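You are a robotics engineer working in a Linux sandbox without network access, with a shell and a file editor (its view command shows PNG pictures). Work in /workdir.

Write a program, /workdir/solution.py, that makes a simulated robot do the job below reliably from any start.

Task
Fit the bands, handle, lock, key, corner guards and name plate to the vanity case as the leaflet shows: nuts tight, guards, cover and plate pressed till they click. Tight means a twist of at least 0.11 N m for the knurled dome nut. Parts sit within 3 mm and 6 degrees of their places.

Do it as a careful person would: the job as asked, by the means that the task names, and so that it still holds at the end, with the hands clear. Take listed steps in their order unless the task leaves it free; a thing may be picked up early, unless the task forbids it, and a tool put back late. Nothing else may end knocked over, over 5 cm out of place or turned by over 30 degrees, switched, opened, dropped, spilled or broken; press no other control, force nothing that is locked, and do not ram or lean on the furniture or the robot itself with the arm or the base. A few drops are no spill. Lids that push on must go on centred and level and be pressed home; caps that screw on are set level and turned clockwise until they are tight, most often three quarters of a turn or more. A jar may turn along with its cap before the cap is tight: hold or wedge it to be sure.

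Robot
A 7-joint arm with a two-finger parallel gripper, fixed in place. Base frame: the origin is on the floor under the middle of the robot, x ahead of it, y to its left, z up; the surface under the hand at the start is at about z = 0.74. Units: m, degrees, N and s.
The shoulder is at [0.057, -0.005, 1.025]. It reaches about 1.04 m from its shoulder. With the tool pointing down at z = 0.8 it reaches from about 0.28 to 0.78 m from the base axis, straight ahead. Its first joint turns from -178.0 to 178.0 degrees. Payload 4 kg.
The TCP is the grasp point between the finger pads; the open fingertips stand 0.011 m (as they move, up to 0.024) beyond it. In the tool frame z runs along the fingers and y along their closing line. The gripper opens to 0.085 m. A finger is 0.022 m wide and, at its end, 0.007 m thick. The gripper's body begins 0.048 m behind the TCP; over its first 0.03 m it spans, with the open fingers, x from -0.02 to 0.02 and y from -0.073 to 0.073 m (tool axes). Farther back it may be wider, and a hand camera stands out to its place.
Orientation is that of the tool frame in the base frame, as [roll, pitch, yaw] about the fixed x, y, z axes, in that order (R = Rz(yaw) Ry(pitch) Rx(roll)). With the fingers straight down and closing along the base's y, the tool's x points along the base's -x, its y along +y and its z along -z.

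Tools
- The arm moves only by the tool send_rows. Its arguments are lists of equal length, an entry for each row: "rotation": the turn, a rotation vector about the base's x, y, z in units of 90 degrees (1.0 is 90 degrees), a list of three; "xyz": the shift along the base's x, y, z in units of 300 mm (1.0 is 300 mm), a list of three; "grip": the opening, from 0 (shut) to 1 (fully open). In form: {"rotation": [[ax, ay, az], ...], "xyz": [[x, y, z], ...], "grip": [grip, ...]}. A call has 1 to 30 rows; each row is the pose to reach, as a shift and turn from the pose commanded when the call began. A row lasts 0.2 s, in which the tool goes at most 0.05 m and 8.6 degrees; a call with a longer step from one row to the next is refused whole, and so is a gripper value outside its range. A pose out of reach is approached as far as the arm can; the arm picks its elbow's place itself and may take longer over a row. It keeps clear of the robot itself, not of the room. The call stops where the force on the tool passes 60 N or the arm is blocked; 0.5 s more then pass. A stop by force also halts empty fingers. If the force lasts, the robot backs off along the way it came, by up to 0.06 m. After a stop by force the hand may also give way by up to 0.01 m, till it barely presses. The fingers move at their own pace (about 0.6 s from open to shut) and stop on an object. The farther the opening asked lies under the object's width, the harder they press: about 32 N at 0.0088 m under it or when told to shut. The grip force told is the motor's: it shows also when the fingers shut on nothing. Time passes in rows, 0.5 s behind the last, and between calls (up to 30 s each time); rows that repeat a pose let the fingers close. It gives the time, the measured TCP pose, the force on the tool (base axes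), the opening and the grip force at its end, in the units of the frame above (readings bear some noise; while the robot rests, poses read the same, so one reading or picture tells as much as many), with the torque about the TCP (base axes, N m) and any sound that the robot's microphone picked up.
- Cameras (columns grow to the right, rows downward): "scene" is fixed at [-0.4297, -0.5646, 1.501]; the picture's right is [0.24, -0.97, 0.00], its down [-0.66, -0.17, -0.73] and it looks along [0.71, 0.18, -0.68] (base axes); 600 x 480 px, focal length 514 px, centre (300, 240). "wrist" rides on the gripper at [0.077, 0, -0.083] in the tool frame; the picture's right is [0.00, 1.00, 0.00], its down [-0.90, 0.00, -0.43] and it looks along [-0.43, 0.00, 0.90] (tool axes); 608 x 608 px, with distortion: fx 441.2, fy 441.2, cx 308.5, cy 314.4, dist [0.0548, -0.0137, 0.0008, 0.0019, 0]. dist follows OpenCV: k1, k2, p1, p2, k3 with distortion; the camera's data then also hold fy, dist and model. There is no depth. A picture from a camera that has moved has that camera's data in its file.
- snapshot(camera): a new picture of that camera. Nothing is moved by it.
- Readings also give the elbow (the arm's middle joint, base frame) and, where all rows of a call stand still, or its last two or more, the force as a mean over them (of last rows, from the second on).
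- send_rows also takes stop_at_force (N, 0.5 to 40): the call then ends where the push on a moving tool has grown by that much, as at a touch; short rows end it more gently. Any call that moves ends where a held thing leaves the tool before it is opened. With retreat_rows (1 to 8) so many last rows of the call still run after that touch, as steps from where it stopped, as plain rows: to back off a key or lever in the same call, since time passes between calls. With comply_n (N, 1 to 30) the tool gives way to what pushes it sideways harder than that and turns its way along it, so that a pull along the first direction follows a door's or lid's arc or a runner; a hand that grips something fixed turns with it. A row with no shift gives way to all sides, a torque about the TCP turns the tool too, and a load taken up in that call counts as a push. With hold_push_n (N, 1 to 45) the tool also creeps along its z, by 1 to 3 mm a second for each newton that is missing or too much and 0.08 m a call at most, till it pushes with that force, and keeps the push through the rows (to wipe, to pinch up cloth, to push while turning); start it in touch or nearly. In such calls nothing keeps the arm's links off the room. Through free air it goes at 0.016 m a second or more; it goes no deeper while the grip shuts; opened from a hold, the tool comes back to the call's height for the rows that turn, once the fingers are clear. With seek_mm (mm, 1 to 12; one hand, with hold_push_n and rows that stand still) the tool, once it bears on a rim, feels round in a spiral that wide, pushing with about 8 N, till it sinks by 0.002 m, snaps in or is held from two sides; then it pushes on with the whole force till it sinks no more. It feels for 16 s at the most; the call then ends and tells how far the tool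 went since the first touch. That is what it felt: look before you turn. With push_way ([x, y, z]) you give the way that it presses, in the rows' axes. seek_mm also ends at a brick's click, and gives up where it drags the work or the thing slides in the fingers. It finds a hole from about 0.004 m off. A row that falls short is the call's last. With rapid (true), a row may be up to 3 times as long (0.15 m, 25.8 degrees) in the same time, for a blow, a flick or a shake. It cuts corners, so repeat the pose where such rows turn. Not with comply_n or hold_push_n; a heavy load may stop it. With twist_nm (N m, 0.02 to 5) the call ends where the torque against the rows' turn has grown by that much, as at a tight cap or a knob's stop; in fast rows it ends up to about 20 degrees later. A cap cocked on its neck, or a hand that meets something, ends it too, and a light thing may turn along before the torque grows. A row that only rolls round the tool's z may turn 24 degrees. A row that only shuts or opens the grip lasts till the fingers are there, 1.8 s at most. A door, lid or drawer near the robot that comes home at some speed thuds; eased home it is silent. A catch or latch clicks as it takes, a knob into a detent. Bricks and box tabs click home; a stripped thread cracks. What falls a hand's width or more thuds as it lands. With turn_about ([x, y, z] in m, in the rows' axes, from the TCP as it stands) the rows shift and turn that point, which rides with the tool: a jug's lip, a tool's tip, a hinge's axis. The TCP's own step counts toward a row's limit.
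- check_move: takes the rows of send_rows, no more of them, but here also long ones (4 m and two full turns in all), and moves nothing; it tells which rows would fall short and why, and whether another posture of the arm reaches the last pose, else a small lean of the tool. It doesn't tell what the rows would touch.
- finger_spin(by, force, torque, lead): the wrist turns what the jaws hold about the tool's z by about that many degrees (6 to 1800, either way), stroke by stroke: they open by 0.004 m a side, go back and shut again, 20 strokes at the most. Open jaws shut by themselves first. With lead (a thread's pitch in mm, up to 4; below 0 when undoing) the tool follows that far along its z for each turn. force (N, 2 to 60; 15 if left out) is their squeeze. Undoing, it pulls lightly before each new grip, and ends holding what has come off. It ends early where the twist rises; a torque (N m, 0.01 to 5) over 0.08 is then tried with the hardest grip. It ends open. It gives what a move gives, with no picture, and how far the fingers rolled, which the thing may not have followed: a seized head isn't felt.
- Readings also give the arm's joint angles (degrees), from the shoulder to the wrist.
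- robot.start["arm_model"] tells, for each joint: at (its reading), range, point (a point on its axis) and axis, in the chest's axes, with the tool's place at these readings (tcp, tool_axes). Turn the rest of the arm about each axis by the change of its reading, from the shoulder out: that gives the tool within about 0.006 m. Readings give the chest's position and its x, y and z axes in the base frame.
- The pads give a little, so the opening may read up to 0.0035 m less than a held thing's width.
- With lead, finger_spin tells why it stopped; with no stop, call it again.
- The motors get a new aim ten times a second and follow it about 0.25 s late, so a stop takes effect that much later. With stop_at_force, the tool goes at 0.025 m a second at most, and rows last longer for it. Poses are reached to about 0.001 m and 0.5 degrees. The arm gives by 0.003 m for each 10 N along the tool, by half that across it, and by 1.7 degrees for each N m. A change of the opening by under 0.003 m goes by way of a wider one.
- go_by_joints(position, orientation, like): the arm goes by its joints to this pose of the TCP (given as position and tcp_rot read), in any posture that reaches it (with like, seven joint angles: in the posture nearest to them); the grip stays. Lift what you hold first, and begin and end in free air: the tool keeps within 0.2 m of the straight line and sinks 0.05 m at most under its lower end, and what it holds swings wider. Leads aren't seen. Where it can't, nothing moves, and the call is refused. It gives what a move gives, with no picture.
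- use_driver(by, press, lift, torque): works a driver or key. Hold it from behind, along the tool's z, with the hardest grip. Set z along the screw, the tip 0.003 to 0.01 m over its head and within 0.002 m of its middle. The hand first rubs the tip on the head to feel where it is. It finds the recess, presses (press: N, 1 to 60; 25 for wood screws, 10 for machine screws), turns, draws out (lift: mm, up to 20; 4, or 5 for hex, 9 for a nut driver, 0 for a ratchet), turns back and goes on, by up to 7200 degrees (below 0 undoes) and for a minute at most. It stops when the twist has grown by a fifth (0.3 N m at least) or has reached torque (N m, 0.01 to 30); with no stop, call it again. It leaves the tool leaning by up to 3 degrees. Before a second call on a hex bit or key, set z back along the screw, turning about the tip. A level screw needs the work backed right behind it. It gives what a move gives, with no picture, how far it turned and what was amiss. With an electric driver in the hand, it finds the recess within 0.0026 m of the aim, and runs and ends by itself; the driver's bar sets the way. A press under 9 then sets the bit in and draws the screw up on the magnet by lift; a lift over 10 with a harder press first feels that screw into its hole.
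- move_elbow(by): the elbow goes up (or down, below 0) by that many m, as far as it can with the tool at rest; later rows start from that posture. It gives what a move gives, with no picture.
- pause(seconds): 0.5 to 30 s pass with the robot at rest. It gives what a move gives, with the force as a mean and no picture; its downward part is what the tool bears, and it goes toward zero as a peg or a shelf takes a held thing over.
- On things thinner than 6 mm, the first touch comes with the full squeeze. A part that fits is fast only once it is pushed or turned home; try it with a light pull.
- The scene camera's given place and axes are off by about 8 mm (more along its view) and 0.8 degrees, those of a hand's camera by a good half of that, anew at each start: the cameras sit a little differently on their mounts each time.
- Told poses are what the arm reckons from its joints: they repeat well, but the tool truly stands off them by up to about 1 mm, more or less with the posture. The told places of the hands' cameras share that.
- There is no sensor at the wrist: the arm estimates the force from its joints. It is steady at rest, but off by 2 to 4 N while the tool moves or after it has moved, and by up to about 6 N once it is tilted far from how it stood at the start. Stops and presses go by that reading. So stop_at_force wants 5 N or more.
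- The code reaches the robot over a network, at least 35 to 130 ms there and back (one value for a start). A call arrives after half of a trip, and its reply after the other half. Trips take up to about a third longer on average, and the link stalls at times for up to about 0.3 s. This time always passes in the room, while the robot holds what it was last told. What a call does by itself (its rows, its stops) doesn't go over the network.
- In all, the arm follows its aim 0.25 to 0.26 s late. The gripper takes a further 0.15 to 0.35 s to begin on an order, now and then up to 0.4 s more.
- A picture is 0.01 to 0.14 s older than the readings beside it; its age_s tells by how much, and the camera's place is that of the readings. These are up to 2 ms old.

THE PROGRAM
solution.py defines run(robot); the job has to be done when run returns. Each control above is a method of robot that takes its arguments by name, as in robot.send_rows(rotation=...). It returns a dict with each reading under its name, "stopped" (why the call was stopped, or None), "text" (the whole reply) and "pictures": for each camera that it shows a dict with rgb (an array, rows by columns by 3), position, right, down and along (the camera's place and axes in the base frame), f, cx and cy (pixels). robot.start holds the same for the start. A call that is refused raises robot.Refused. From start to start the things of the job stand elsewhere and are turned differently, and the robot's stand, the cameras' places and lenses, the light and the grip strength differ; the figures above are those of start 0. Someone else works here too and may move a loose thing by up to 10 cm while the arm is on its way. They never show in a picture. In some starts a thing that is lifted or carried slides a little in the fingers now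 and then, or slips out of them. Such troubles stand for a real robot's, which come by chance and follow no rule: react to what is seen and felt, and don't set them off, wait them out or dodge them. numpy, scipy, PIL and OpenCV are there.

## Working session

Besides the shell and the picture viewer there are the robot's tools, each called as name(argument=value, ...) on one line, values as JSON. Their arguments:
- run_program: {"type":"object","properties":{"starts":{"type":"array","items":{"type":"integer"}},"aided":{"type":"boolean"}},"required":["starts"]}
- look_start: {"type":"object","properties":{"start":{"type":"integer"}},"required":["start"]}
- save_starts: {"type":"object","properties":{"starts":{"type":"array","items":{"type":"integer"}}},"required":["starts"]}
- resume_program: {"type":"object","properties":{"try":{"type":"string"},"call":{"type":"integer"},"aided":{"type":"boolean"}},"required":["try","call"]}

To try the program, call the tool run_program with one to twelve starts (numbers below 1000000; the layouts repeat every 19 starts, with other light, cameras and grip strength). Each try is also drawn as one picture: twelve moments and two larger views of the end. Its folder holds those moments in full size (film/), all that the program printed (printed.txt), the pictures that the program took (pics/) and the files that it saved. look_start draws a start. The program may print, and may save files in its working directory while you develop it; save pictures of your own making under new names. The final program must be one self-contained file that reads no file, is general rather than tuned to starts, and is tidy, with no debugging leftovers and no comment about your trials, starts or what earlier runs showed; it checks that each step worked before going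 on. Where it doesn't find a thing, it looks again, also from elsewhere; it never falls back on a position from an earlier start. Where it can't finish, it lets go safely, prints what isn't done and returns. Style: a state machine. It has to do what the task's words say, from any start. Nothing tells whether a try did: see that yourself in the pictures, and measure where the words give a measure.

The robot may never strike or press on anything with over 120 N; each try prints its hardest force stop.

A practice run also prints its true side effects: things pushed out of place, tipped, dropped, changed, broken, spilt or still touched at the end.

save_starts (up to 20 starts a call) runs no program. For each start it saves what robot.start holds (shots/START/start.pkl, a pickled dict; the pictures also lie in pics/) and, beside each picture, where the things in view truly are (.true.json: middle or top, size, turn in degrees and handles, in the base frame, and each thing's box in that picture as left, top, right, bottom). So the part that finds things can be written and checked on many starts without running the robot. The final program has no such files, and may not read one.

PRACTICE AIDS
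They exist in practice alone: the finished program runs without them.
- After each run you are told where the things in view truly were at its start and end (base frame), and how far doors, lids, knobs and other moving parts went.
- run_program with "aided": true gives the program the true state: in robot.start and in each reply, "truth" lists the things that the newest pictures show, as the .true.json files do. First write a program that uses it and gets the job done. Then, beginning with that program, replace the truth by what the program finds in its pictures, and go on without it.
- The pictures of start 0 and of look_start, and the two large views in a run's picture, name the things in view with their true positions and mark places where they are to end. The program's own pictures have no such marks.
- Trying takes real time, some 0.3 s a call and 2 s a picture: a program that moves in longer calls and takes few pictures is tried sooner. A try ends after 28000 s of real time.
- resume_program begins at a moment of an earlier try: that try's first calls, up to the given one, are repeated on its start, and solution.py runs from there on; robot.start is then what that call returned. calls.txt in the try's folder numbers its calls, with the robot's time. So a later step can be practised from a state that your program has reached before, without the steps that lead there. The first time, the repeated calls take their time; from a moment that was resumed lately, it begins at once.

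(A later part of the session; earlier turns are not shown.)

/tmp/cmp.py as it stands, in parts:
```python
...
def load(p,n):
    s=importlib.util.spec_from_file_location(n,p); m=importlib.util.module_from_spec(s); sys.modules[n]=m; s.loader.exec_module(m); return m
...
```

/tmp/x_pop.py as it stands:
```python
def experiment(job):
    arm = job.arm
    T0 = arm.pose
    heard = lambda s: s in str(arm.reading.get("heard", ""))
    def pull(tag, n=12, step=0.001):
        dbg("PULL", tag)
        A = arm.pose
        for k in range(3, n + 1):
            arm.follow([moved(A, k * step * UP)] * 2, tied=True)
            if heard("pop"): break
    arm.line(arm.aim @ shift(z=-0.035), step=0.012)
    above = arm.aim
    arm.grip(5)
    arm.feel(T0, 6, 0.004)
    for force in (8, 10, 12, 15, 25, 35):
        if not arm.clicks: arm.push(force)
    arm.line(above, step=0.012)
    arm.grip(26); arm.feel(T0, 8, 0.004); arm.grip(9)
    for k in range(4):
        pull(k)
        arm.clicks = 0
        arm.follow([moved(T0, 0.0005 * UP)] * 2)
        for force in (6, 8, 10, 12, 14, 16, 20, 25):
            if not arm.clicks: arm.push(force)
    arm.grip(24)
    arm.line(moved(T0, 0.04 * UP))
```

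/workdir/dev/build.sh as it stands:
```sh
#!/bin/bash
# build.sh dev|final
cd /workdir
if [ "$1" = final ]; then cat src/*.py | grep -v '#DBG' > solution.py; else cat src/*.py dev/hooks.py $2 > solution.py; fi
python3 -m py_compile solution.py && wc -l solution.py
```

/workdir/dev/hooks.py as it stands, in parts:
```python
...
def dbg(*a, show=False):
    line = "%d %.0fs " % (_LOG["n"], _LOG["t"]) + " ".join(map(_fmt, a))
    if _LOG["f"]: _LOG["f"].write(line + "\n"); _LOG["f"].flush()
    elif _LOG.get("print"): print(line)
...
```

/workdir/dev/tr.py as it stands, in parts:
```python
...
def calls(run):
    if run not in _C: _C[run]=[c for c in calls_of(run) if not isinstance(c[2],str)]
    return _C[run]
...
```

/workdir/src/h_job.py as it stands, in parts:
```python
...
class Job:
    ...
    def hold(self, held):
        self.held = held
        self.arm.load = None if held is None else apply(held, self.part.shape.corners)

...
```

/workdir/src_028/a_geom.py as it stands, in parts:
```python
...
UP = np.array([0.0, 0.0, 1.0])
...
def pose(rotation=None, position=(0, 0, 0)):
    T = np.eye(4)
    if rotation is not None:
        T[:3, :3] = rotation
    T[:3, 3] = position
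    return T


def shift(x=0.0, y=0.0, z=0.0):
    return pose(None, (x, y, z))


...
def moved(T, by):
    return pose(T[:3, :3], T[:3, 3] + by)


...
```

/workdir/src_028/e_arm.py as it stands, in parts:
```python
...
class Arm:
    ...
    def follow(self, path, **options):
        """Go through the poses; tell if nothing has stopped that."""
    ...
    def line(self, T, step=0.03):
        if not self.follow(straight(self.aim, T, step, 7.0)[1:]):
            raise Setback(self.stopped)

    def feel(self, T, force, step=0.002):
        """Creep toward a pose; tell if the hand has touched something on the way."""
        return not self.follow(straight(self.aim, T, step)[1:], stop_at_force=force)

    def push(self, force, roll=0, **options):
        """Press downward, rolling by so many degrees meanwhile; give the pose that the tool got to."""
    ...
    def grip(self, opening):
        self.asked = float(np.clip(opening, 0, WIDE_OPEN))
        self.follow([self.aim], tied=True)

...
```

resume_program(try="025_start23", call=83)

```text
start 23: the program ran to its end; ended at 307 s after 117 calls; force stops 0; side effects: none; picture: runs/030_start23/film.png
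truly, at the start (base frame, m): red vanity case middle [0.428, -0.512, 0.794], turned -129.0 degrees; tan leather band middle [0.626, -0.059, 0.76], turned -136.0 degrees; tan leather band middle [0.583, -0.101, 0.76], turned -136.0 degrees; tan leather handle middle [0.674, -0.267, 0.774], turned -34.0 degrees; brass handle bridge middle [0.32, -0.186, 0.746], turned 169.0 degrees; brass handle bridge middle [0.434, -0.283, 0.746], turned 72.0 degrees; steel lock barrel middle [0.056, -0.838, 0.75], turned -78.0 degrees; small case key middle [0.025, -0.662, 0.767], turned -132.0 degrees; steel handle saddle middle [0.682, -0.195, 0.762], turned -136.0 degrees; steel handle saddle middle [0.721, -0.156, 0.762], turned -136.0 degrees; brass corner guard middle [0.266, -0.715, 0.749], turned 163.0 degrees; brass corner guard middle [0.215, -0.356, 0.749], turned -109.0 degrees; knurled dome nut middle [0.127, -0.69, 0.757], turned 130.0 degrees; knurled dome nut middle [0.191, -0.457, 0.748], turned -27.0 degrees; knurled dome nut middle [0.152, -0.756, 0.757], turned 104.0 degrees; knurled dome nut middle [0.257, -0.415, 0.748], turned 140.0 degrees
truly, at the end (base frame, m): red vanity case middle [0.428, -0.512, 0.794], turned -129.0 degrees; tan leather band middle [0.626, -0.059, 0.76], turned -136.0 degrees; tan leather band middle [0.583, -0.101, 0.76], turned -136.0 degrees; tan leather handle middle [0.674, -0.267, 0.774], turned -34.0 degrees; brass handle bridge middle [0.32, -0.186, 0.746], turned 169.0 degrees; brass handle bridge middle [0.434, -0.283, 0.746], turned 72.0 degrees; steel lock barrel middle [0.056, -0.838, 0.75], turned -78.0 degrees; steel handle saddle middle [0.682, -0.195, 0.762], turned -136.0 degrees; steel handle saddle middle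 [0.721, -0.156, 0.762], turned -136.0 degrees; brass corner guard middle [0.266, -0.715, 0.749], turned 163.0 degrees; brass corner guard middle [0.458, -0.36, 0.823], turned 52.0 degrees; knurled dome nut middle [0.127, -0.69, 0.757], turned 130.0 degrees; knurled dome nut middle [0.191, -0.457, 0.748], turned -27.0 degrees; knurled dome nut middle [0.152, -0.756, 0.757], turned 104.0 degrees; knurled dome nut middle [0.257, -0.415, 0.748], turned 140.0 degrees; name plate middle [0.151, -0.621, 0.761], turned -132.0 degrees
```

```bash
cd /workdir; d=$(ls -d runs/030*); sed -E 's/ q [-0-9,]+//; s/in row.*was aske?d?/STOP/; s/   \. send_rows//; s/, .push_way.: \[0, 0, -1\]//; s/Mz [-0-9.]+//' $d/log.txt | cut -c1-120
```

```text
1 181s  3  w19.2 F [-0.2 -0.1 -1.4]  z888.1 
2 182s  1  w19.2 F [-0.3  0.6 -0.8]  z888.1 
3 184s  9 {'stop_at_force': 6} w19.2 F [-0.6  0.3  2.4]  z854.3 
4 185s  3  w19.2 F [ 0.1  0.9 -0.9]  z885.8 
5 186s  1  w25.6 F [ 0.2  1.1 -0.6]  z886.9 
6 189s  9 {'stop_at_force': 8} w25.6 F [0.4 0.9 1.4]  z867.3 STOP
7 190s  1  w9.7 F [-0.4  1.4  3.4]  z868.5 
7 190s PULL 0
8 191s  2  w9.7 F [-0.7  0.1 -1.5]  z870.6 
9 192s  2  w9.7 F [-0.3  0.6 -0.5]  z871.9 
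10 193s  2  w9.7 F [ 0.3  1.4 -1. ]  z872.9 
11 194s  2  w9.7 F [ 1.3  0.7 -1.4]  z874.2 
12 195s  2  w9.7 F [ 0.3 -0.1 -1.5]  z875.4 
13 196s  2  w9.7 F [ 0.2  1.  -1.5]  z876.3 
14 197s  2  w9.7 F [ 0.8  0.8 -1.7]  z876.2 
15 198s  2  w9.7 F [1.  1.1 0.2]  z878.4 
16 199s  2  w9.7 F [ 1.9  0.6 -0.3]  z879.2 
17 200s  2  w9.7 F [ 2.1  0.7 -0.2]  z879.2 
18 201s  2  w9.7 F [-0.6  0.8  0.2]  z852.4 
19 202s  4 {'hold_push_n': 6} w9.2 F [-1.3  2.4  5.9]  z849.8 
20 203s  1  w9.2 F [-0.6  2.   3.6]  z849.9 
21 204s  4 {'hold_push_n': 8} w9.7 F [-1.7  3.   7.3]  z849.7 
22 205s  1  w9.2 F [-1.5  2.4  5. ]  z849.9 
23 207s  4 {'hold_push_n': 10} w9.7 F [-2.5  2.   8.7]  z850.0 
24 207s  1  w9.7 F [-1.9  1.8  6.6]  z850.2 
25 209s  4 {'hold_push_n': 12} w9.9 F [-2.9  3.6 12.8]  z850.0 
26 210s  1  w9.7 F [-2.2  2.1  8.7]  z850.1 
27 211s  4 {'hold_push_n': 14} w9.9 F [-2.6  3.4 12.8]  z850.0 
28 212s  1  w9.7 F [-1.4  2.5  8.7]  z850.1 
29 214s  4 {'hold_push_n': 16} w9.7 F [-3.2  4.6 16.3]  z849.9 
30 215s  1  w4.1 F [-0.8  1.1  9.6]  z850.0 
31 217s  4 {'hold_push_n': 20} w8.8 F [-3.8  4.8 18.8]  z849.5 
32 218s  1  w8.8 F [-3.3  2.  11. ]  z849.6 
33 219s  4 {'hold_push_n': 25} w9.2 F [-5.9  6.1 24.2]  z849.5 
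34 220s  1  w8.8 F [-3.5  1.6 14.1]  z849.6 
34 220s PULL 1
35 221s  2  w8.8 F [-2.5  0.1 10.3]  z849.6 
36 222s  2  w8.4 F [-2.2 -0.4  9.3]  z849.7 
37 223s  2  w8.8 F [0.3 0.5 8.6]  z849.8 
38 224s  2  w8.4 F [0.6 0.  8.2]  z849.8 
39 225s  2  w8.4 F [-0.8  0.3  6.5]  z850.1 
40 226s  2  w8.4 F [ 0.9 -1.4  4.4]  z850.2 
41 227s  2  w8.4 F [ 0.6 -1.1  3.4]  z850.2 
42 228s  2  w8.4 F [ 0.2 -1.   2.9]  z850.2 
43 229s  2  w8.4 F [-0.7 -0.3  0.3]  z850.2 
44 230s  2  w8.4 F [-0.2  0.5  0.1]  z851.1 
45 231s  2  w8.4 F [-0.2  0.1  8.5]  z850.0 
46 232s  4 {'hold_push_n': 6} w8.8 F [ 0.2 -1.3  5.6]  z850.0 
47 233s  1  w8.8 F [ 0.3 -1.4  3.7]  z850.0 
48 234s  4 {'hold_push_n': 8} w8.4 F [-0.8  0.1  7.9]  z850.0 
49 235s  1  w8.8 F [ 0.1 -0.8  5.2]  z850.0 
50 236s  4 {'hold_push_n': 10} w8.4 F [-0.1  1.7  9.5]  z849.9 
51 237s  1  w8.8 F [0.3 0.1 5.5]  z850.0 
52 239s  4 {'hold_push_n': 12} w8.4 F [-1.3  2.  11.6]  z849.9 
53 239s  1  w8.8 F [-0.6  0.6  7.8]  z850.0 
54 241s  4 {'hold_push_n': 14} w8.8 F [-2.1  1.6 13.6]  z849.8 
55 242s  1  w8.4 F [-1.4  1.1  7.5]  z850.0 
56 243s  4 {'hold_push_n': 16} w8.8 F [-2.2  1.1 16.3]  z849.7 
57 244s  1  w8.8 F [-0.3 -0.9 10.3]  z849.9 
58 245s  4 {'hold_push_n': 20} w8.8 F [-2.6  2.6 19.9]  z849.6 
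59 246s  1  w8.4 F [-0.6  0.5 12.1]  z849.9 
60 247s  4 {'hold_push_n': 25} w9.2 F [-4.2  5.1 25.1]  z849.7 
61 248s  1  w8.8 F [-1.5  1.1 14.2]  z849.9 
61 248s PULL 2
62 249s  2  w8.8 F [-1.9  0.3 10.3]  z850.0 
63 250s  2  w8.8 F [-1.9  0.1 10.5]  z850.0 
64 251s  2  w8.4 F [-1.6 -0.3  8.5]  z850.0 
65 252s  2  w8.8 F [-1.4 -0.4  7. ]  z850.0 
66 253s  2  w8.8 F [-1.2 -1.2  5.3]  z850.1 
67 254s  2  w8.8 F [-1.2 -1.6  3.8]  z850.1 
68 255s  2  w8.8 F [-0.6 -1.8  3.4]  z850.2 
69 256s  2  w8.8 F [-1.5 -1.1  2.3]  z850.2 
70 257s  2  w8.8 F [-0.1 -0.2  0.2]  z850.3 
71 258s  2  w8.4 F [ 0.  -0.2 -0.5]  z851.3 
72 259s  2  w8.8 F [-1.1  1.8  9.9]  z849.8 
73 260s  4 {'hold_push_n': 6} w8.4 F [0.3 1.6 6.1]  z850.3 
74 261s  1  w8.4 F [-0.3  1.6  4.4]  z850.4 
75 262s  4 {'hold_push_n': 8} w8.4 F [-1.   2.7  7.9]  z850.2 
76 263s  1  w8.4 F [0.  2.3 5. ]  z850.3 
77 264s  4 {'hold_push_n': 10} w8.8 F [-1.9  2.9 10.4]  z849.5 
78 265s  1  w8.4 F [-1.4  2.4  7.2]  z850.1 
79 267s  4 {'hold_push_n': 12} w8.8 F [-2.   3.3 10.2]  z849.9 
80 267s  1  w8.4 F [0.  2.2 6.7]  z850.1 
81 269s  4 {'hold_push_n': 14} w8.8 F [-1.   2.2 14.4]  z849.5 
82 270s  1  w8.8 F [-0.4  1.4  9.5]  z850.0 
83 271s  4 {'hold_push_n': 16} w9.2 F [-2.   2.9 16.1]  z849.7 
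84 272s  1  w8.8 F [-1.   0.5  9.2]  z850.2 
85 273s  4 {'hold_push_n': 20} w9.2 F [-3.7  4.7 19.8]  z849.5 
86 274s  1  w8.8 F [-2.5  2.  12.6]  z849.6 
87 275s  4 {'hold_push_n': 25} w9.7 F [-4.2  6.8 24.3]  z849.4 
88 276s  1  w9.2 F [-2.9  3.3 14.5]  z849.6 
88 276s PULL 3
89 277s  2  w8.8 F [-1.5  1.5 10.1]  z849.7 
90 278s  2  w8.4 F [-1.2  2.2  9.2]  z850.1 
91 279s  2  w8.4 F [-0.5  1.6  7.4]  z850.2 
92 280s  2  w8.4 F [-0.5  2.   5.9]  z850.2 
93 281s  2  w8.4 F [-0.3  1.8  5.9]  z850.2 
94 282s  2  w8.4 F [1.7 1.6 3.3]  z850.3 
95 283s  2  w8.4 F [1.4 1.6 3.4]  z850.3 
96 284s  2  w8.4 F [-0.2  1.2 -0.1]  z850.4 
97 285s  2  w8.4 F [-0.5  1.6 -0.5]  z850.4 
98 286s  2  w8.4 F [-0.1  1.1  0.4]  z851.9 
99 287s  2  w8.8 F [-3.   2.4 11. ]  z849.8 
100 288s  4 {'hold_push_n': 6} w8.4 F [-0.9  1.8  5.7]  z850.2 
101 289s  1  w8.4 F [-0.8  1.1  3.8]  z850.3 
102 290s  4 {'hold_push_n': 8} w8.4 F [-1.8  3.   7.7]  z850.1 
103 291s  1  w8.4 F [-0.4  2.9  4.4]  z850.2 
104 293s  4 {'hold_push_n': 10} w8.8 F [-2.4  2.7  9.7]  z849.8 
105 293s  1  w8.4 F [-1.1  2.1  6. ]  z850.1 
106 295s  4 {'hold_push_n': 12} w8.8 F [-2.2  4.1 12.5]  z849.6 
107 296s  1  w8.4 F [-1.2  2.9  7. ]  z850.2 
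108 297s  4 {'hold_push_n': 14} w9.2 F [-2.8  4.2 13.3]  z849.8 
109 298s  1  w8.8 F [-2.2  2.6  7.5]  z850.0 
110 299s  4 {'hold_push_n': 16} w9.2 F [-4.1  3.  16.1]  z849.7 
111 300s  1  w8.8 F [-3.8  2.8 10.6]  z849.9 
112 301s  4 {'hold_push_n': 20} w9.2 F [-4.5  5.1 19.5]  z849.6 
113 302s  1  w8.8 F [-3.2  2.6 12.7]  z849.7 
114 304s  4 {'hold_push_n': 25} w9.7 F [-5.1  7.2 25.2]  z849.5 
115 304s  1  w8.8 F [-3.6  3.9 14.5]  z849.6 
116 306s  1  w23.7 F [-0.9 -0.1  0.8]  z850.3 
117 307s  2  w23.7 F [0.9 0.7 1.9]  z883.2 
```

```bash
cd /workdir && sed -i 's/    T0 = arm.pose/    T0 = arm.pose; arm.asked = 24; job.hold(None)/; s/for k in range(3, n + 1):/for k in range(3, 2 * n, 2):/; s/for k in range(4):/for k in range(3):/' /tmp/x_pop.py && ./py dev/resume.py 025_start23 83 /tmp/x_pop.py; cat > dev/S.sh <<'EOF'
#!/bin/bash
sed -E 's/^([0-9]+) [0-9]+s /\1/; s/ q [-0-9,]+//; s/in row.*was aske?d?/STOP/; s/   \. send_rows//; s/, .push_way.: \[0, 0, -1\]//; s/Mz [-0-9.]+//; s/.hold_push_n.: /P/; s/.stop_at_force.: /S/; s/ +/ /g' $(ls -d /workdir/runs/$1* | head -1)/log.txt | cut -c1-${2:-120}
EOF
chmod +x dev/S.sh
```

```text
2747 solution.py
state (82, 'PRESS')
```

resume_program(try="025_start23", call=83)

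```text
start 23: the program ran to its end; ended at 281 s after 94 calls; force stops 0; side effects: none; picture: runs/031_start23/film.png
truly, at the start (base frame, m): red vanity case middle [0.428, -0.512, 0.794], turned -129.0 degrees; tan leather band middle [0.626, -0.059, 0.76], turned -136.0 degrees; tan leather band middle [0.583, -0.101, 0.76], turned -136.0 degrees; tan leather handle middle [0.674, -0.267, 0.774], turned -34.0 degrees; brass handle bridge middle [0.32, -0.186, 0.746], turned 169.0 degrees; brass handle bridge middle [0.434, -0.283, 0.746], turned 72.0 degrees; steel lock barrel middle [0.056, -0.838, 0.75], turned -78.0 degrees; small case key middle [0.025, -0.662, 0.767], turned -132.0 degrees; steel handle saddle middle [0.682, -0.195, 0.762], turned -136.0 degrees; steel handle saddle middle [0.721, -0.156, 0.762], turned -136.0 degrees; brass corner guard middle [0.266, -0.715, 0.749], turned 163.0 degrees; brass corner guard middle [0.215, -0.356, 0.749], turned -109.0 degrees; knurled dome nut middle [0.127, -0.69, 0.757], turned 130.0 degrees; knurled dome nut middle [0.191, -0.457, 0.748], turned -27.0 degrees; knurled dome nut middle [0.152, -0.756, 0.757], turned 104.0 degrees; knurled dome nut middle [0.257, -0.415, 0.748], turned 140.0 degrees
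truly, at the end (base frame, m): red vanity case middle [0.428, -0.512, 0.794], turned -129.0 degrees; tan leather band middle [0.626, -0.059, 0.76], turned -136.0 degrees; tan leather band middle [0.583, -0.101, 0.76], turned -136.0 degrees; tan leather handle middle [0.674, -0.267, 0.774], turned -34.0 degrees; brass handle bridge middle [0.32, -0.186, 0.746], turned 169.0 degrees; brass handle bridge middle [0.434, -0.283, 0.746], turned 72.0 degrees; steel lock barrel middle [0.056, -0.838, 0.75], turned -78.0 degrees; steel handle saddle middle [0.682, -0.195, 0.762], turned -136.0 degrees; steel handle saddle middle [0.721, -0.156, 0.762], turned -136.0 degrees; brass corner guard middle [0.266, -0.715, 0.749], turned 163.0 degrees; brass corner guard middle [0.458, -0.36, 0.823], turned 52.0 degrees; knurled dome nut middle [0.127, -0.69, 0.757], turned 130.0 degrees; knurled dome nut middle [0.191, -0.457, 0.748], turned -27.0 degrees; knurled dome nut middle [0.152, -0.756, 0.757], turned 104.0 degrees; knurled dome nut middle [0.257, -0.415, 0.748], turned 140.0 degrees; name plate middle [0.151, -0.621, 0.761], turned -132.0 degrees
```

```bash
cd /workdir; dev/S.sh 031 | grep -E 'P[0-9]|S[0-9]|heard|PULL| 2 w'
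```

```text
3 9 {S6} w19.2 F [-0.9 -0.4 -0.9] z873.9 STOP
4 2 w19.2 F [ 0. 0.2 -1.1] z888.2 
6 9 {S8} w25.6 F [-0.1 0.9 1.7] z866.9 STOP
8PULL 0
9 2 w8.8 F [ 0.4 2.1 -0.7] z868.8 
10 2 w8.8 F [ 0. 1.1 -0.2] z871.2 
11 2 w8.8 F [ 0.3 0. -0.2] z873.3 
12 2 w8.8 F [-0.4 0.2 0.1] z875.5 
13 2 w8.8 F [-0.5 0.8 -0.2] z877.3 
14 2 w8.8 F [ 0.6 0.6 -0.1] z879.6 
15 2 w8.8 F [0.8 0.4 0.6] z881.5 
16 2 w8.8 F [ 0. -0.2 -0.4] z883.3 
17 2 w8.8 F [ 1. 0.1 -0.9] z885.2 
18 2 w8.8 F [0.9 0. 0.2] z887.5 
19 2 w8.8 F [0.7 0.7 0.5] z889.7 
20 2 w8.8 F [0.8 0. 0.3] z853.0 
21 4 {P6} w8.4 F [-1.1 2.5 5.8] z849.9 
23 4 {P8} w8.8 F [-1. 2.3 7.1] z849.8 
25 4 {P10} w8.8 F [-1.1 2.6 9.4] z849.7 
27 4 {P12} w8.8 F [-2. 3. 12.3] z849.8 
29 4 {P14} w9.2 F [-2.5 4. 14.1] z849.7 
31 4 {P16} w9.2 F [-2.3 4.8 15.7] z849.7 
33 4 {P20} w9.2 F [-3.4 6.6 19.9] z849.7 
35 4 {P25} w9.2 F [-5. 6. 24.3] z849.6 
36PULL 1
37 2 w8.8 F [-1.9 1. 10.4] z849.8 
38 2 w8.8 F [-0.7 1. 7.7] z850.0 
39 2 w8.4 F [0.3 1.1 5.8] z850.2 
40 2 w8.8 F [0.3 0.6 3.7] z850.3 
41 2 w8.8 F [-1. -0.6 0.5] z850.7 
42 2 w8.8 F [ 0.3 -1.1 0. ] z853.3 
43 2 w8.8 F [-0.5 -1.1 0.1] z855.1 
44 2 w8.8 F [-1.6 -0.2 -0.1] z857.4 
45 2 w8.8 F [-0.8 0.4 -0.3] z858.8 
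46 2 w8.8 F [0.8 0.7 0.5] z861.2 
47 2 w8.8 F [ 1.4 0.2 -0.3] z863.1 
48 2 w8.8 F [-1.5 1.3 11.1] z850.0 
49 4 {P6} w8.8 F [-0.8 0.1 5.9] z850.1 
51 4 {P8} w8.4 F [-0.7 1.8 7.9] z850.1 
53 4 {P10} w8.8 F [-0.6 1.9 9.1] z850.1 
55 4 {P12} w8.8 F [-2.5 2. 12.8] z849.9 
57 4 {P14} w8.8 F [-2.4 1.7 13.4] z849.9 
59 4 {P16} w8.8 F [-2.2 1.4 14.7] z849.8 
61 4 {P20} w9.2 F [-2.3 2.6 18.9] z849.5 
63 4 {P25} w9.7 F [-3.3 5.5 25.2] z849.4 
64PULL 2
65 2 w8.8 F [-1.1 0.6 11.1] z850.2 
66 2 w8.4 F [-0.5 -0.1 8.4] z850.3 
67 2 w8.8 F [-0.4 -1.4 5.3] z850.3 
68 2 w8.8 F [-1.1 -0.7 3.3] z850.3 
69 2 w8.8 F [-0.8 -0.2 1.1] z850.9 
70 2 w8.8 F [ 0.3 -0.5 0.7] z853.3 
71 2 w8.8 F [-0.5 -0.1 -0.6] z855.5 
72 2 w8.8 F [ 0.7 0.5 -0.5] z857.2 
73 2 w8.8 F [ 0.4 -0.4 -0.6] z859.5 
74 2 w8.8 F [0. 0. 0.2] z862.0 
75 2 w8.8 F [-0.4 1.4 -0.3] z863.8 
76 2 w8.8 F [-1.5 3.7 10.5] z849.9 
77 4 {P6} w8.4 F [-0.5 2.6 5.9] z850.1 
79 4 {P8} w8.4 F [-1.1 1.3 7.8] z850.0 
81 4 {P10} w8.8 F [-2.6 2.3 10.4] z849.8 
83 4 {P12} w8.8 F [-1.2 1.1 13. ] z849.8 
85 4 {P14} w8.8 F [-2.4 3.4 13.9] z849.7 
87 4 {P16} w9.2 F [-3.3 4. 15.7] z849.7 
89 4 {P20} w9.2 F [-3.2 5.8 20.1] z849.7 
91 4 {P25} w9.7 F [-4.5 6.3 24.8] z849.6 
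94 2 w23.7 F [0.7 0.3 0.3] z883.0 
```

```bash
cd /workdir && dev/S.sh 031 | head -9; tail -25 solution.py | head -8; ls runs/031_start23/film; diff <(tail -25 runs/031_start23/solution.py) <(tail -25 solution.py); ./py -c "
import pickle
c=pickle.load(open('runs/031_start23/calls.pkl','rb'))
for n,kw,r in c[:4]: print(n,kw.get('grip'),r['gripper_width'],r['grip_force'],r['text'].split('chest axes')[1][60:])"
```

```text
1 3 w25.6 F [ 0.1 -0.1 -1.5] z888.3 
2 1 w19.2 F [-0.1 0.3 -0.8] z887.8 
3 9 {S6} w19.2 F [-0.9 -0.4 -0.9] z873.9 STOP
4 2 w19.2 F [ 0. 0.2 -1.1] z888.2 
5 1 w25.6 F [ 0.3 0.9 -0.2] z888.8 
6 9 {S8} w25.6 F [-0.1 0.9 1.7] z866.9 STOP
7 1 w8.8 F [0.6 0.6 0.2] z864.2 in row 1: the held thing left the tool; the commanded pose is 
8 1 w8.8 F [ 0.9 0.3 -1.1] z866.3 
8PULL 0
    arm = job.arm
    T0 = arm.pose; arm.asked = 24; job.hold(None)
    heard = lambda s: s in str(arm.reading.get("heard", ""))
    def pull(tag, n=12, step=0.001):
        dbg("PULL", tag)
        A = arm.pose
        for k in range(3, 2 * n, 2):
            arm.follow([moved(A, k * step * UP)] * 2, tied=True)
00_178s.png
01_188s.png
02_198s.png
03_198s.png
04_209s.png
05_221s.png
06_233s.png
07_246s.png
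08_260s.png
09_260s.png
10_274s.png
11_281s.png
start None 0.0256 5.3 
send_rows [0.2823529411764706, 0.2823529411764706, 0.2823529411764706] 0.0256 5.7 
send_rows [0.058823529411764705] 0.0192 32.1 
send_rows [0.058823529411764705, 0.058823529411764705, 0.058823529411764705, 0.058823529411764705, 0.058823529411764705, 0.058823529411764705, 0.058823529411764705, 0.058823529411764705, 0.058823529411764705] 0.0192 31.8 d in row 5: the force on the tool changed by as much as was asked; the commanded pose now lies on the row's line, as far along as the tool got
```

View /workdir/runs/031_start23/film.png

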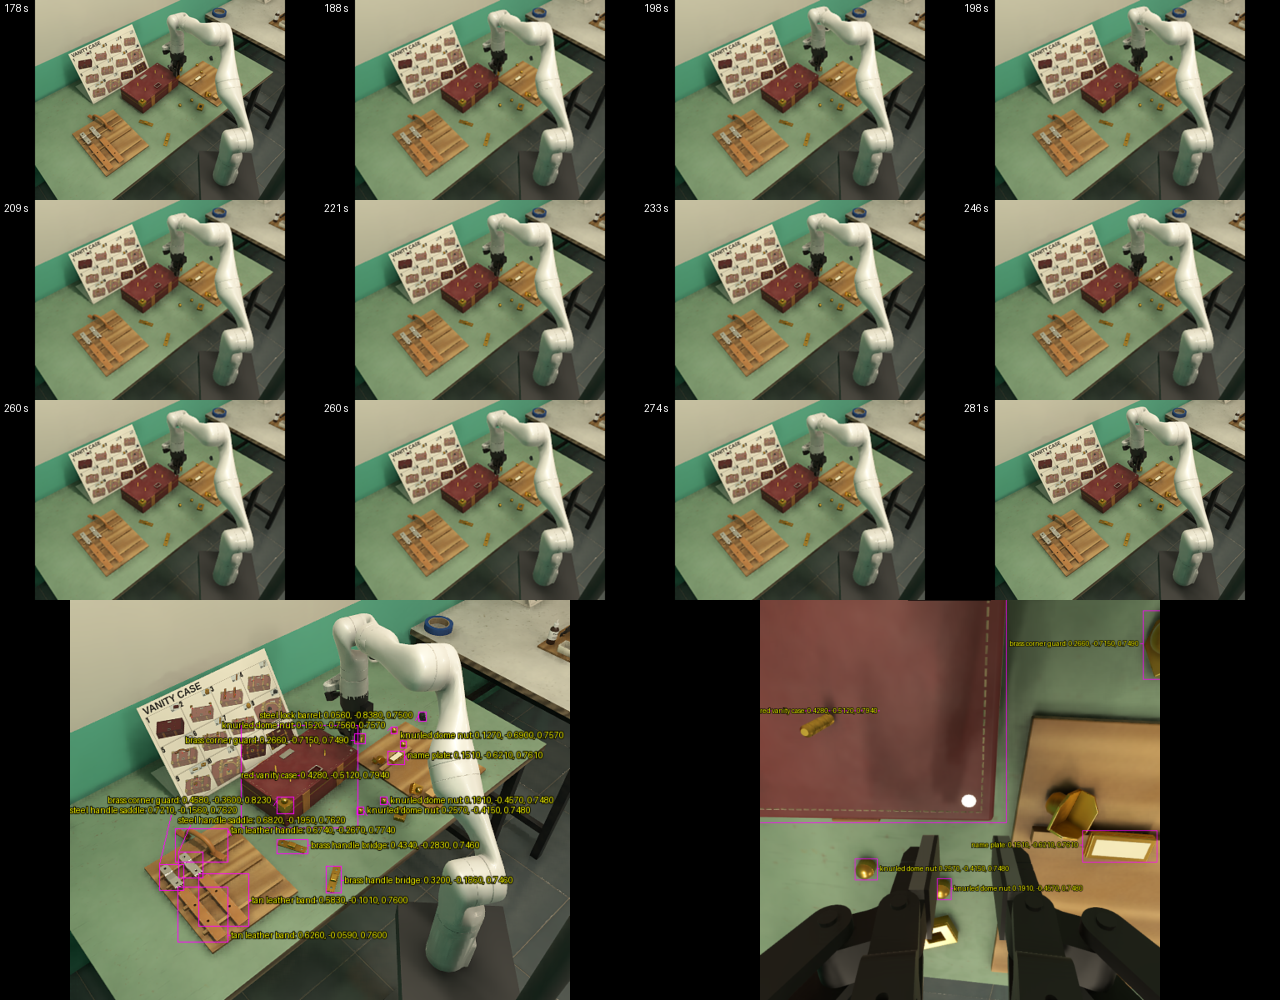

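```bash
cd /workdir && ./py -c "
import pickle
for run in ('029','030','031'):
    c=pickle.load(open(f'runs/{run}_start23/calls.pkl','rb'))
    r=c[0][2]; print(run,r['time'],r['position'],r['gripper_width'],r['grip_force'],r.get('heard'),r['wrist_force'])
c=pickle.load(open(f'runs/025_start23/calls.pkl','rb'))
for n,kw,r in c[80:87]:
    if isinstance(r,dict) and 'time' in r: print(n,kw.get('grip',[0])[-1],r['time'],r['position'],r['gripper_width'],r['grip_force'],r.get('heard'),r['wrist_force'])
"; sed -n 80,86p runs/031_start23/calls.txt; ls runs/031_start23/pics | head -30 | tr '\n' ' '; for f in $(grep -l "heard=pop" runs/02[0-8]*/log.txt); do grep -A6 "heard=pop" $f | grep fitted| cut -c1-150; done
```

```text
029 179.7 [0.281, -0.5735, 0.8528] 0.0256 5.3 None [-1.0, -1.1, 1.3]
030 179.7 [0.281, -0.5735, 0.8528] 0.0256 5.3 None [-1.0, -1.1, 1.3]
031 179.7 [0.281, -0.5735, 0.8528] 0.0256 5.3 None [-1.0, -1.1, 1.3]
send_rows 0.10588235294117647 173.5 [0.2803, -0.5725, 0.8771] 0.0188 28.9 None [0.5, 0.8, 1.3]
send_rows 0.10588235294117647 174.9 [0.2802, -0.5721, 0.8739] 0.0188 29.5 None [1.1, 0.1, -0.5]
send_rows 0.10588235294117647 178.3 [0.2829, -0.5714, 0.8526] 0.0188 29.5 snap [1.2, 2.4, -0.4]
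send_rows 0.2823529411764706 179.6 [0.2826, -0.5723, 0.8537] 0.0237 1.0 pop [-0.1, -0.2, 1.9]
send_rows 0.2823529411764706 180.8 [0.2837, -0.5743, 0.8876] 0.0237 0.0 None [-0.1, 0.0, -0.9]
80 173.6 s snapshot
81 174.9 s send_rows
82 178.3 s send_rows
83 179.7 s send_rows
84 180.8 s send_rows
85 182.2 s send_rows
86 183.8 s send_rows
876 1803s fitted name plate Fit(0.82 828 [441.1 220.7 825.4 y20.1 t0.5]) [-0.12 -0.38 0.33 | 0.5 -0.1 -0.2]
810 1725s fitted name plate Fit(0.78 783 [559.5 -415.7 824.9 y-134.7 t0.2]) [0.15 0.13 0.08 | 0.2 0.1 0.2]
125 235s fitted corner guard Fit(0.91 300 [285.1 -497.2 824.6 y135.4 t0.2]) [-0.62 -0.13 0.48 | 0.2 -0.0 0.5]
215 403s fitted corner guard Fit(0.94 297 [617.0 -405.9 824.0 y-46.2 t0.3]) [0.41 -0.33 0.05 | -0.3 0.1 -1.2]
128 244s fitted corner guard Fit(0.92 372 [313.0 -172.0 824.3 y39.8 t0.2]) [-0.54 0.30 -0.16 | -0.2 0.2 1.9]
158 328s fitted corner guard Fit(0.77 331 [616.5 -403.8 823.3 y-42.9 t0.1]) [-0.35 0.50 0.10 | 0.1 0.1 2.2]
85 181s fitted corner guard Fit(0.90 369 [267.6 -575.9 823.4 y141.9 t0.3]) [0.26 -0.39 0.00 | 0.1 0.2 0.8]
163 322s fitted corner guard Fit(0.87 370 [312.2 -170.9 825.4 y39.2 t0.1]) [-0.22 0.40 0.68 | -0.1 -0.1 1.4]
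917 1951s fitted name plate Fit(0.83 837 [454.5 -450.6 825.0 y-134.5 t0.3]) [-0.24 -0.41 0.56 | -0.3 0.1 0.2]ls: cannot access 'runs/031_start23/pics': No such file or directory
```

```bash
cd /workdir && cat > /tmp/x_pop.py <<'EOF'
def experiment(job):
    arm = job.arm
    T0 = arm.pose; job.hold(None)
    heard = lambda s: s in str(arm.reading.get("heard", ""))
    def pull(tag):
        dbg("PULL", tag)
        A = arm.pose
        for k in range(3, 20, 2):
            arm.follow([moved(A, k * 0.001 * UP)] * 2, tied=True)
            if heard("pop") or arm.pose[2, 3] > A[2, 3] + 0.003: break
        arm.clicks = 0
        arm.line(moved(T0, 0.006 * UP)); arm.line(moved(T0, 0.005 * UP))
    arm.grip(9)
    arm.line(moved(T0, 0.008 * UP))
    arm.feel(moved(T0, -0.005 * UP), 6)
    for force in (8, 10, 12, 14, 18):
        if not arm.clicks: arm.push(force)
    T0 = arm.pose
    for k in range(5):
        pull(k)
        arm.follow([moved(T0, 0.0005 * UP)] * 2)
        if k % 2 == 0:
            arm.grip(24)
            arm.line(arm.aim @ shift(z=-0.035), step=0.012)
            above = arm.aim
            arm.grip(5)
            arm.feel(T0, 6, 0.004)
        for force in (8, 11, 14, 18, 25, 35):
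            if not arm.clicks: arm.push(force)
        if k % 2 == 0:
            arm.line(above, step=0.012)
            arm.grip(28); arm.feel(T0, 8, 0.004); arm.grip(9)
    arm.grip(24)
    arm.line(moved(T0, 0.04 * UP))
EOF
./py dev/resume.py 025_start23 83 /tmp/x_pop.py
```

```text
2755 solution.py
state (82, 'PRESS')
```

resume_program(try="025_start23", call=83)

```text
start 23: the program ran to its end; ended at 247 s after 56 calls; force stops 0; side effects: none; picture: runs/032_start23/film.png
truly, at the start (base frame, m): red vanity case middle [0.428, -0.512, 0.794], turned -129.0 degrees; tan leather band middle [0.626, -0.059, 0.76], turned -136.0 degrees; tan leather band middle [0.583, -0.101, 0.76], turned -136.0 degrees; tan leather handle middle [0.674, -0.267, 0.774], turned -34.0 degrees; brass handle bridge middle [0.32, -0.186, 0.746], turned 169.0 degrees; brass handle bridge middle [0.434, -0.283, 0.746], turned 72.0 degrees; steel lock barrel middle [0.056, -0.838, 0.75], turned -78.0 degrees; small case key middle [0.025, -0.662, 0.767], turned -132.0 degrees; steel handle saddle middle [0.682, -0.195, 0.762], turned -136.0 degrees; steel handle saddle middle [0.721, -0.156, 0.762], turned -136.0 degrees; brass corner guard middle [0.266, -0.715, 0.749], turned 163.0 degrees; brass corner guard middle [0.215, -0.356, 0.749], turned -109.0 degrees; knurled dome nut middle [0.127, -0.69, 0.757], turned 130.0 degrees; knurled dome nut middle [0.191, -0.457, 0.748], turned -27.0 degrees; knurled dome nut middle [0.152, -0.756, 0.757], turned 104.0 degrees; knurled dome nut middle [0.257, -0.415, 0.748], turned 140.0 degrees
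truly, at the end (base frame, m): red vanity case middle [0.427, -0.512, 0.794], turned -129.0 degrees; tan leather band middle [0.626, -0.059, 0.76], turned -136.0 degrees; tan leather band middle [0.583, -0.101, 0.76], turned -136.0 degrees; tan leather handle middle [0.674, -0.267, 0.774], turned -34.0 degrees; brass handle bridge middle [0.32, -0.186, 0.746], turned 169.0 degrees; brass handle bridge middle [0.434, -0.283, 0.746], turned 72.0 degrees; steel lock barrel middle [0.056, -0.838, 0.75], turned -78.0 degrees; steel handle saddle middle [0.682, -0.195, 0.762], turned -136.0 degrees; steel handle saddle middle [0.721, -0.156, 0.762], turned -136.0 degrees; brass corner guard middle [0.266, -0.715, 0.749], turned 163.0 degrees; brass corner guard middle [0.458, -0.36, 0.823], turned 51.0 degrees; knurled dome nut middle [0.127, -0.69, 0.757], turned 130.0 degrees; knurled dome nut middle [0.191, -0.457, 0.748], turned -27.0 degrees; knurled dome nut middle [0.152, -0.756, 0.757], turned 104.0 degrees; knurled dome nut middle [0.257, -0.415, 0.748], turned 140.0 degrees; name plate middle [0.151, -0.621, 0.761], turned -132.0 degrees
```

```bash
cd /workdir; dev/S.sh 032 | grep -E 'P[0-9]|S[0-9]|heard|PULL| 2 w'
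```

```text
3 7 {S6} w18.8 F [ 0.9 2.6 -1. ] z852.6 STOP heard=snap
3PULL 0
4 2 w18.8 F [ 1.1 2.2 -4.9] z852.7 
5 2 w19.2 F [ 1.7 1.5 -8.1] z852.7 
6 2 w19.2 F [-0.3 0.6 0. ] z860.1 heard=pop
9 2 w18.8 F [-0.1 1.3 0.7] z853.7 
13 9 {S6} w5.2 F [-0.8 0.9 1. ] z864.1 STOP heard=snap
16 10 {S8} w28.4 F [1. 0.4 2.6] z852.2 
17PULL 1
18 2 w18.8 F [ 2.2 -1. -6.8] z853.0 heard=pop
21 2 w18.8 F [-1. 0.7 -0.1] z852.9 heard=snap
21PULL 2
22 2 w18.8 F [-0.2 -0.6 -6.4] z852.9 
23 2 w18.8 F [-1.3 0.7 -0.4] z858.1 heard=pop
26 2 w19.2 F [-1.7 2.4 1.4] z853.1 heard=snap
30 9 {S6} w5.2 F [ 0.2 -0.2 2.1] z864.2 STOP
31 2 w5.2 F [-1. 0.4 -1.2] z887.5 
33 9 {S8} w28.4 F [ 0.8 -0.2 1.1] z852.3 
34PULL 3
35 2 w18.8 F [0.5 1.4 1.1] z856.6 heard=pop
38 2 w18.8 F [ 1.3 -0.5 1.4] z854.1 
39 4 {P8} w18.8 F [1.6 0.3 7.4] z853.0 heard=snap
40PULL 4
41 2 w18.8 F [ 2.5 -1.7 -0.1] z853.0 
42 2 w18.8 F [ 3.1 -2.7 -3.1] z853.0 
43 2 w18.8 F [ 0.4 -0.2 -0.9] z857.5 heard=pop
46 2 w18.8 F [-0.4 1. -1. ] z852.8 heard=snap
50 9 {S6} w5.2 F [1.2 0.8 0.9] z864.2 STOP
51 2 w5.2 F [-0.3 0.9 0.5] z887.6 
53 9 {S8} w28.4 F [ 0.6 -0.2 0.9] z852.5 
56 2 w23.7 F [0.8 1.4 0.2] z892.9 
```

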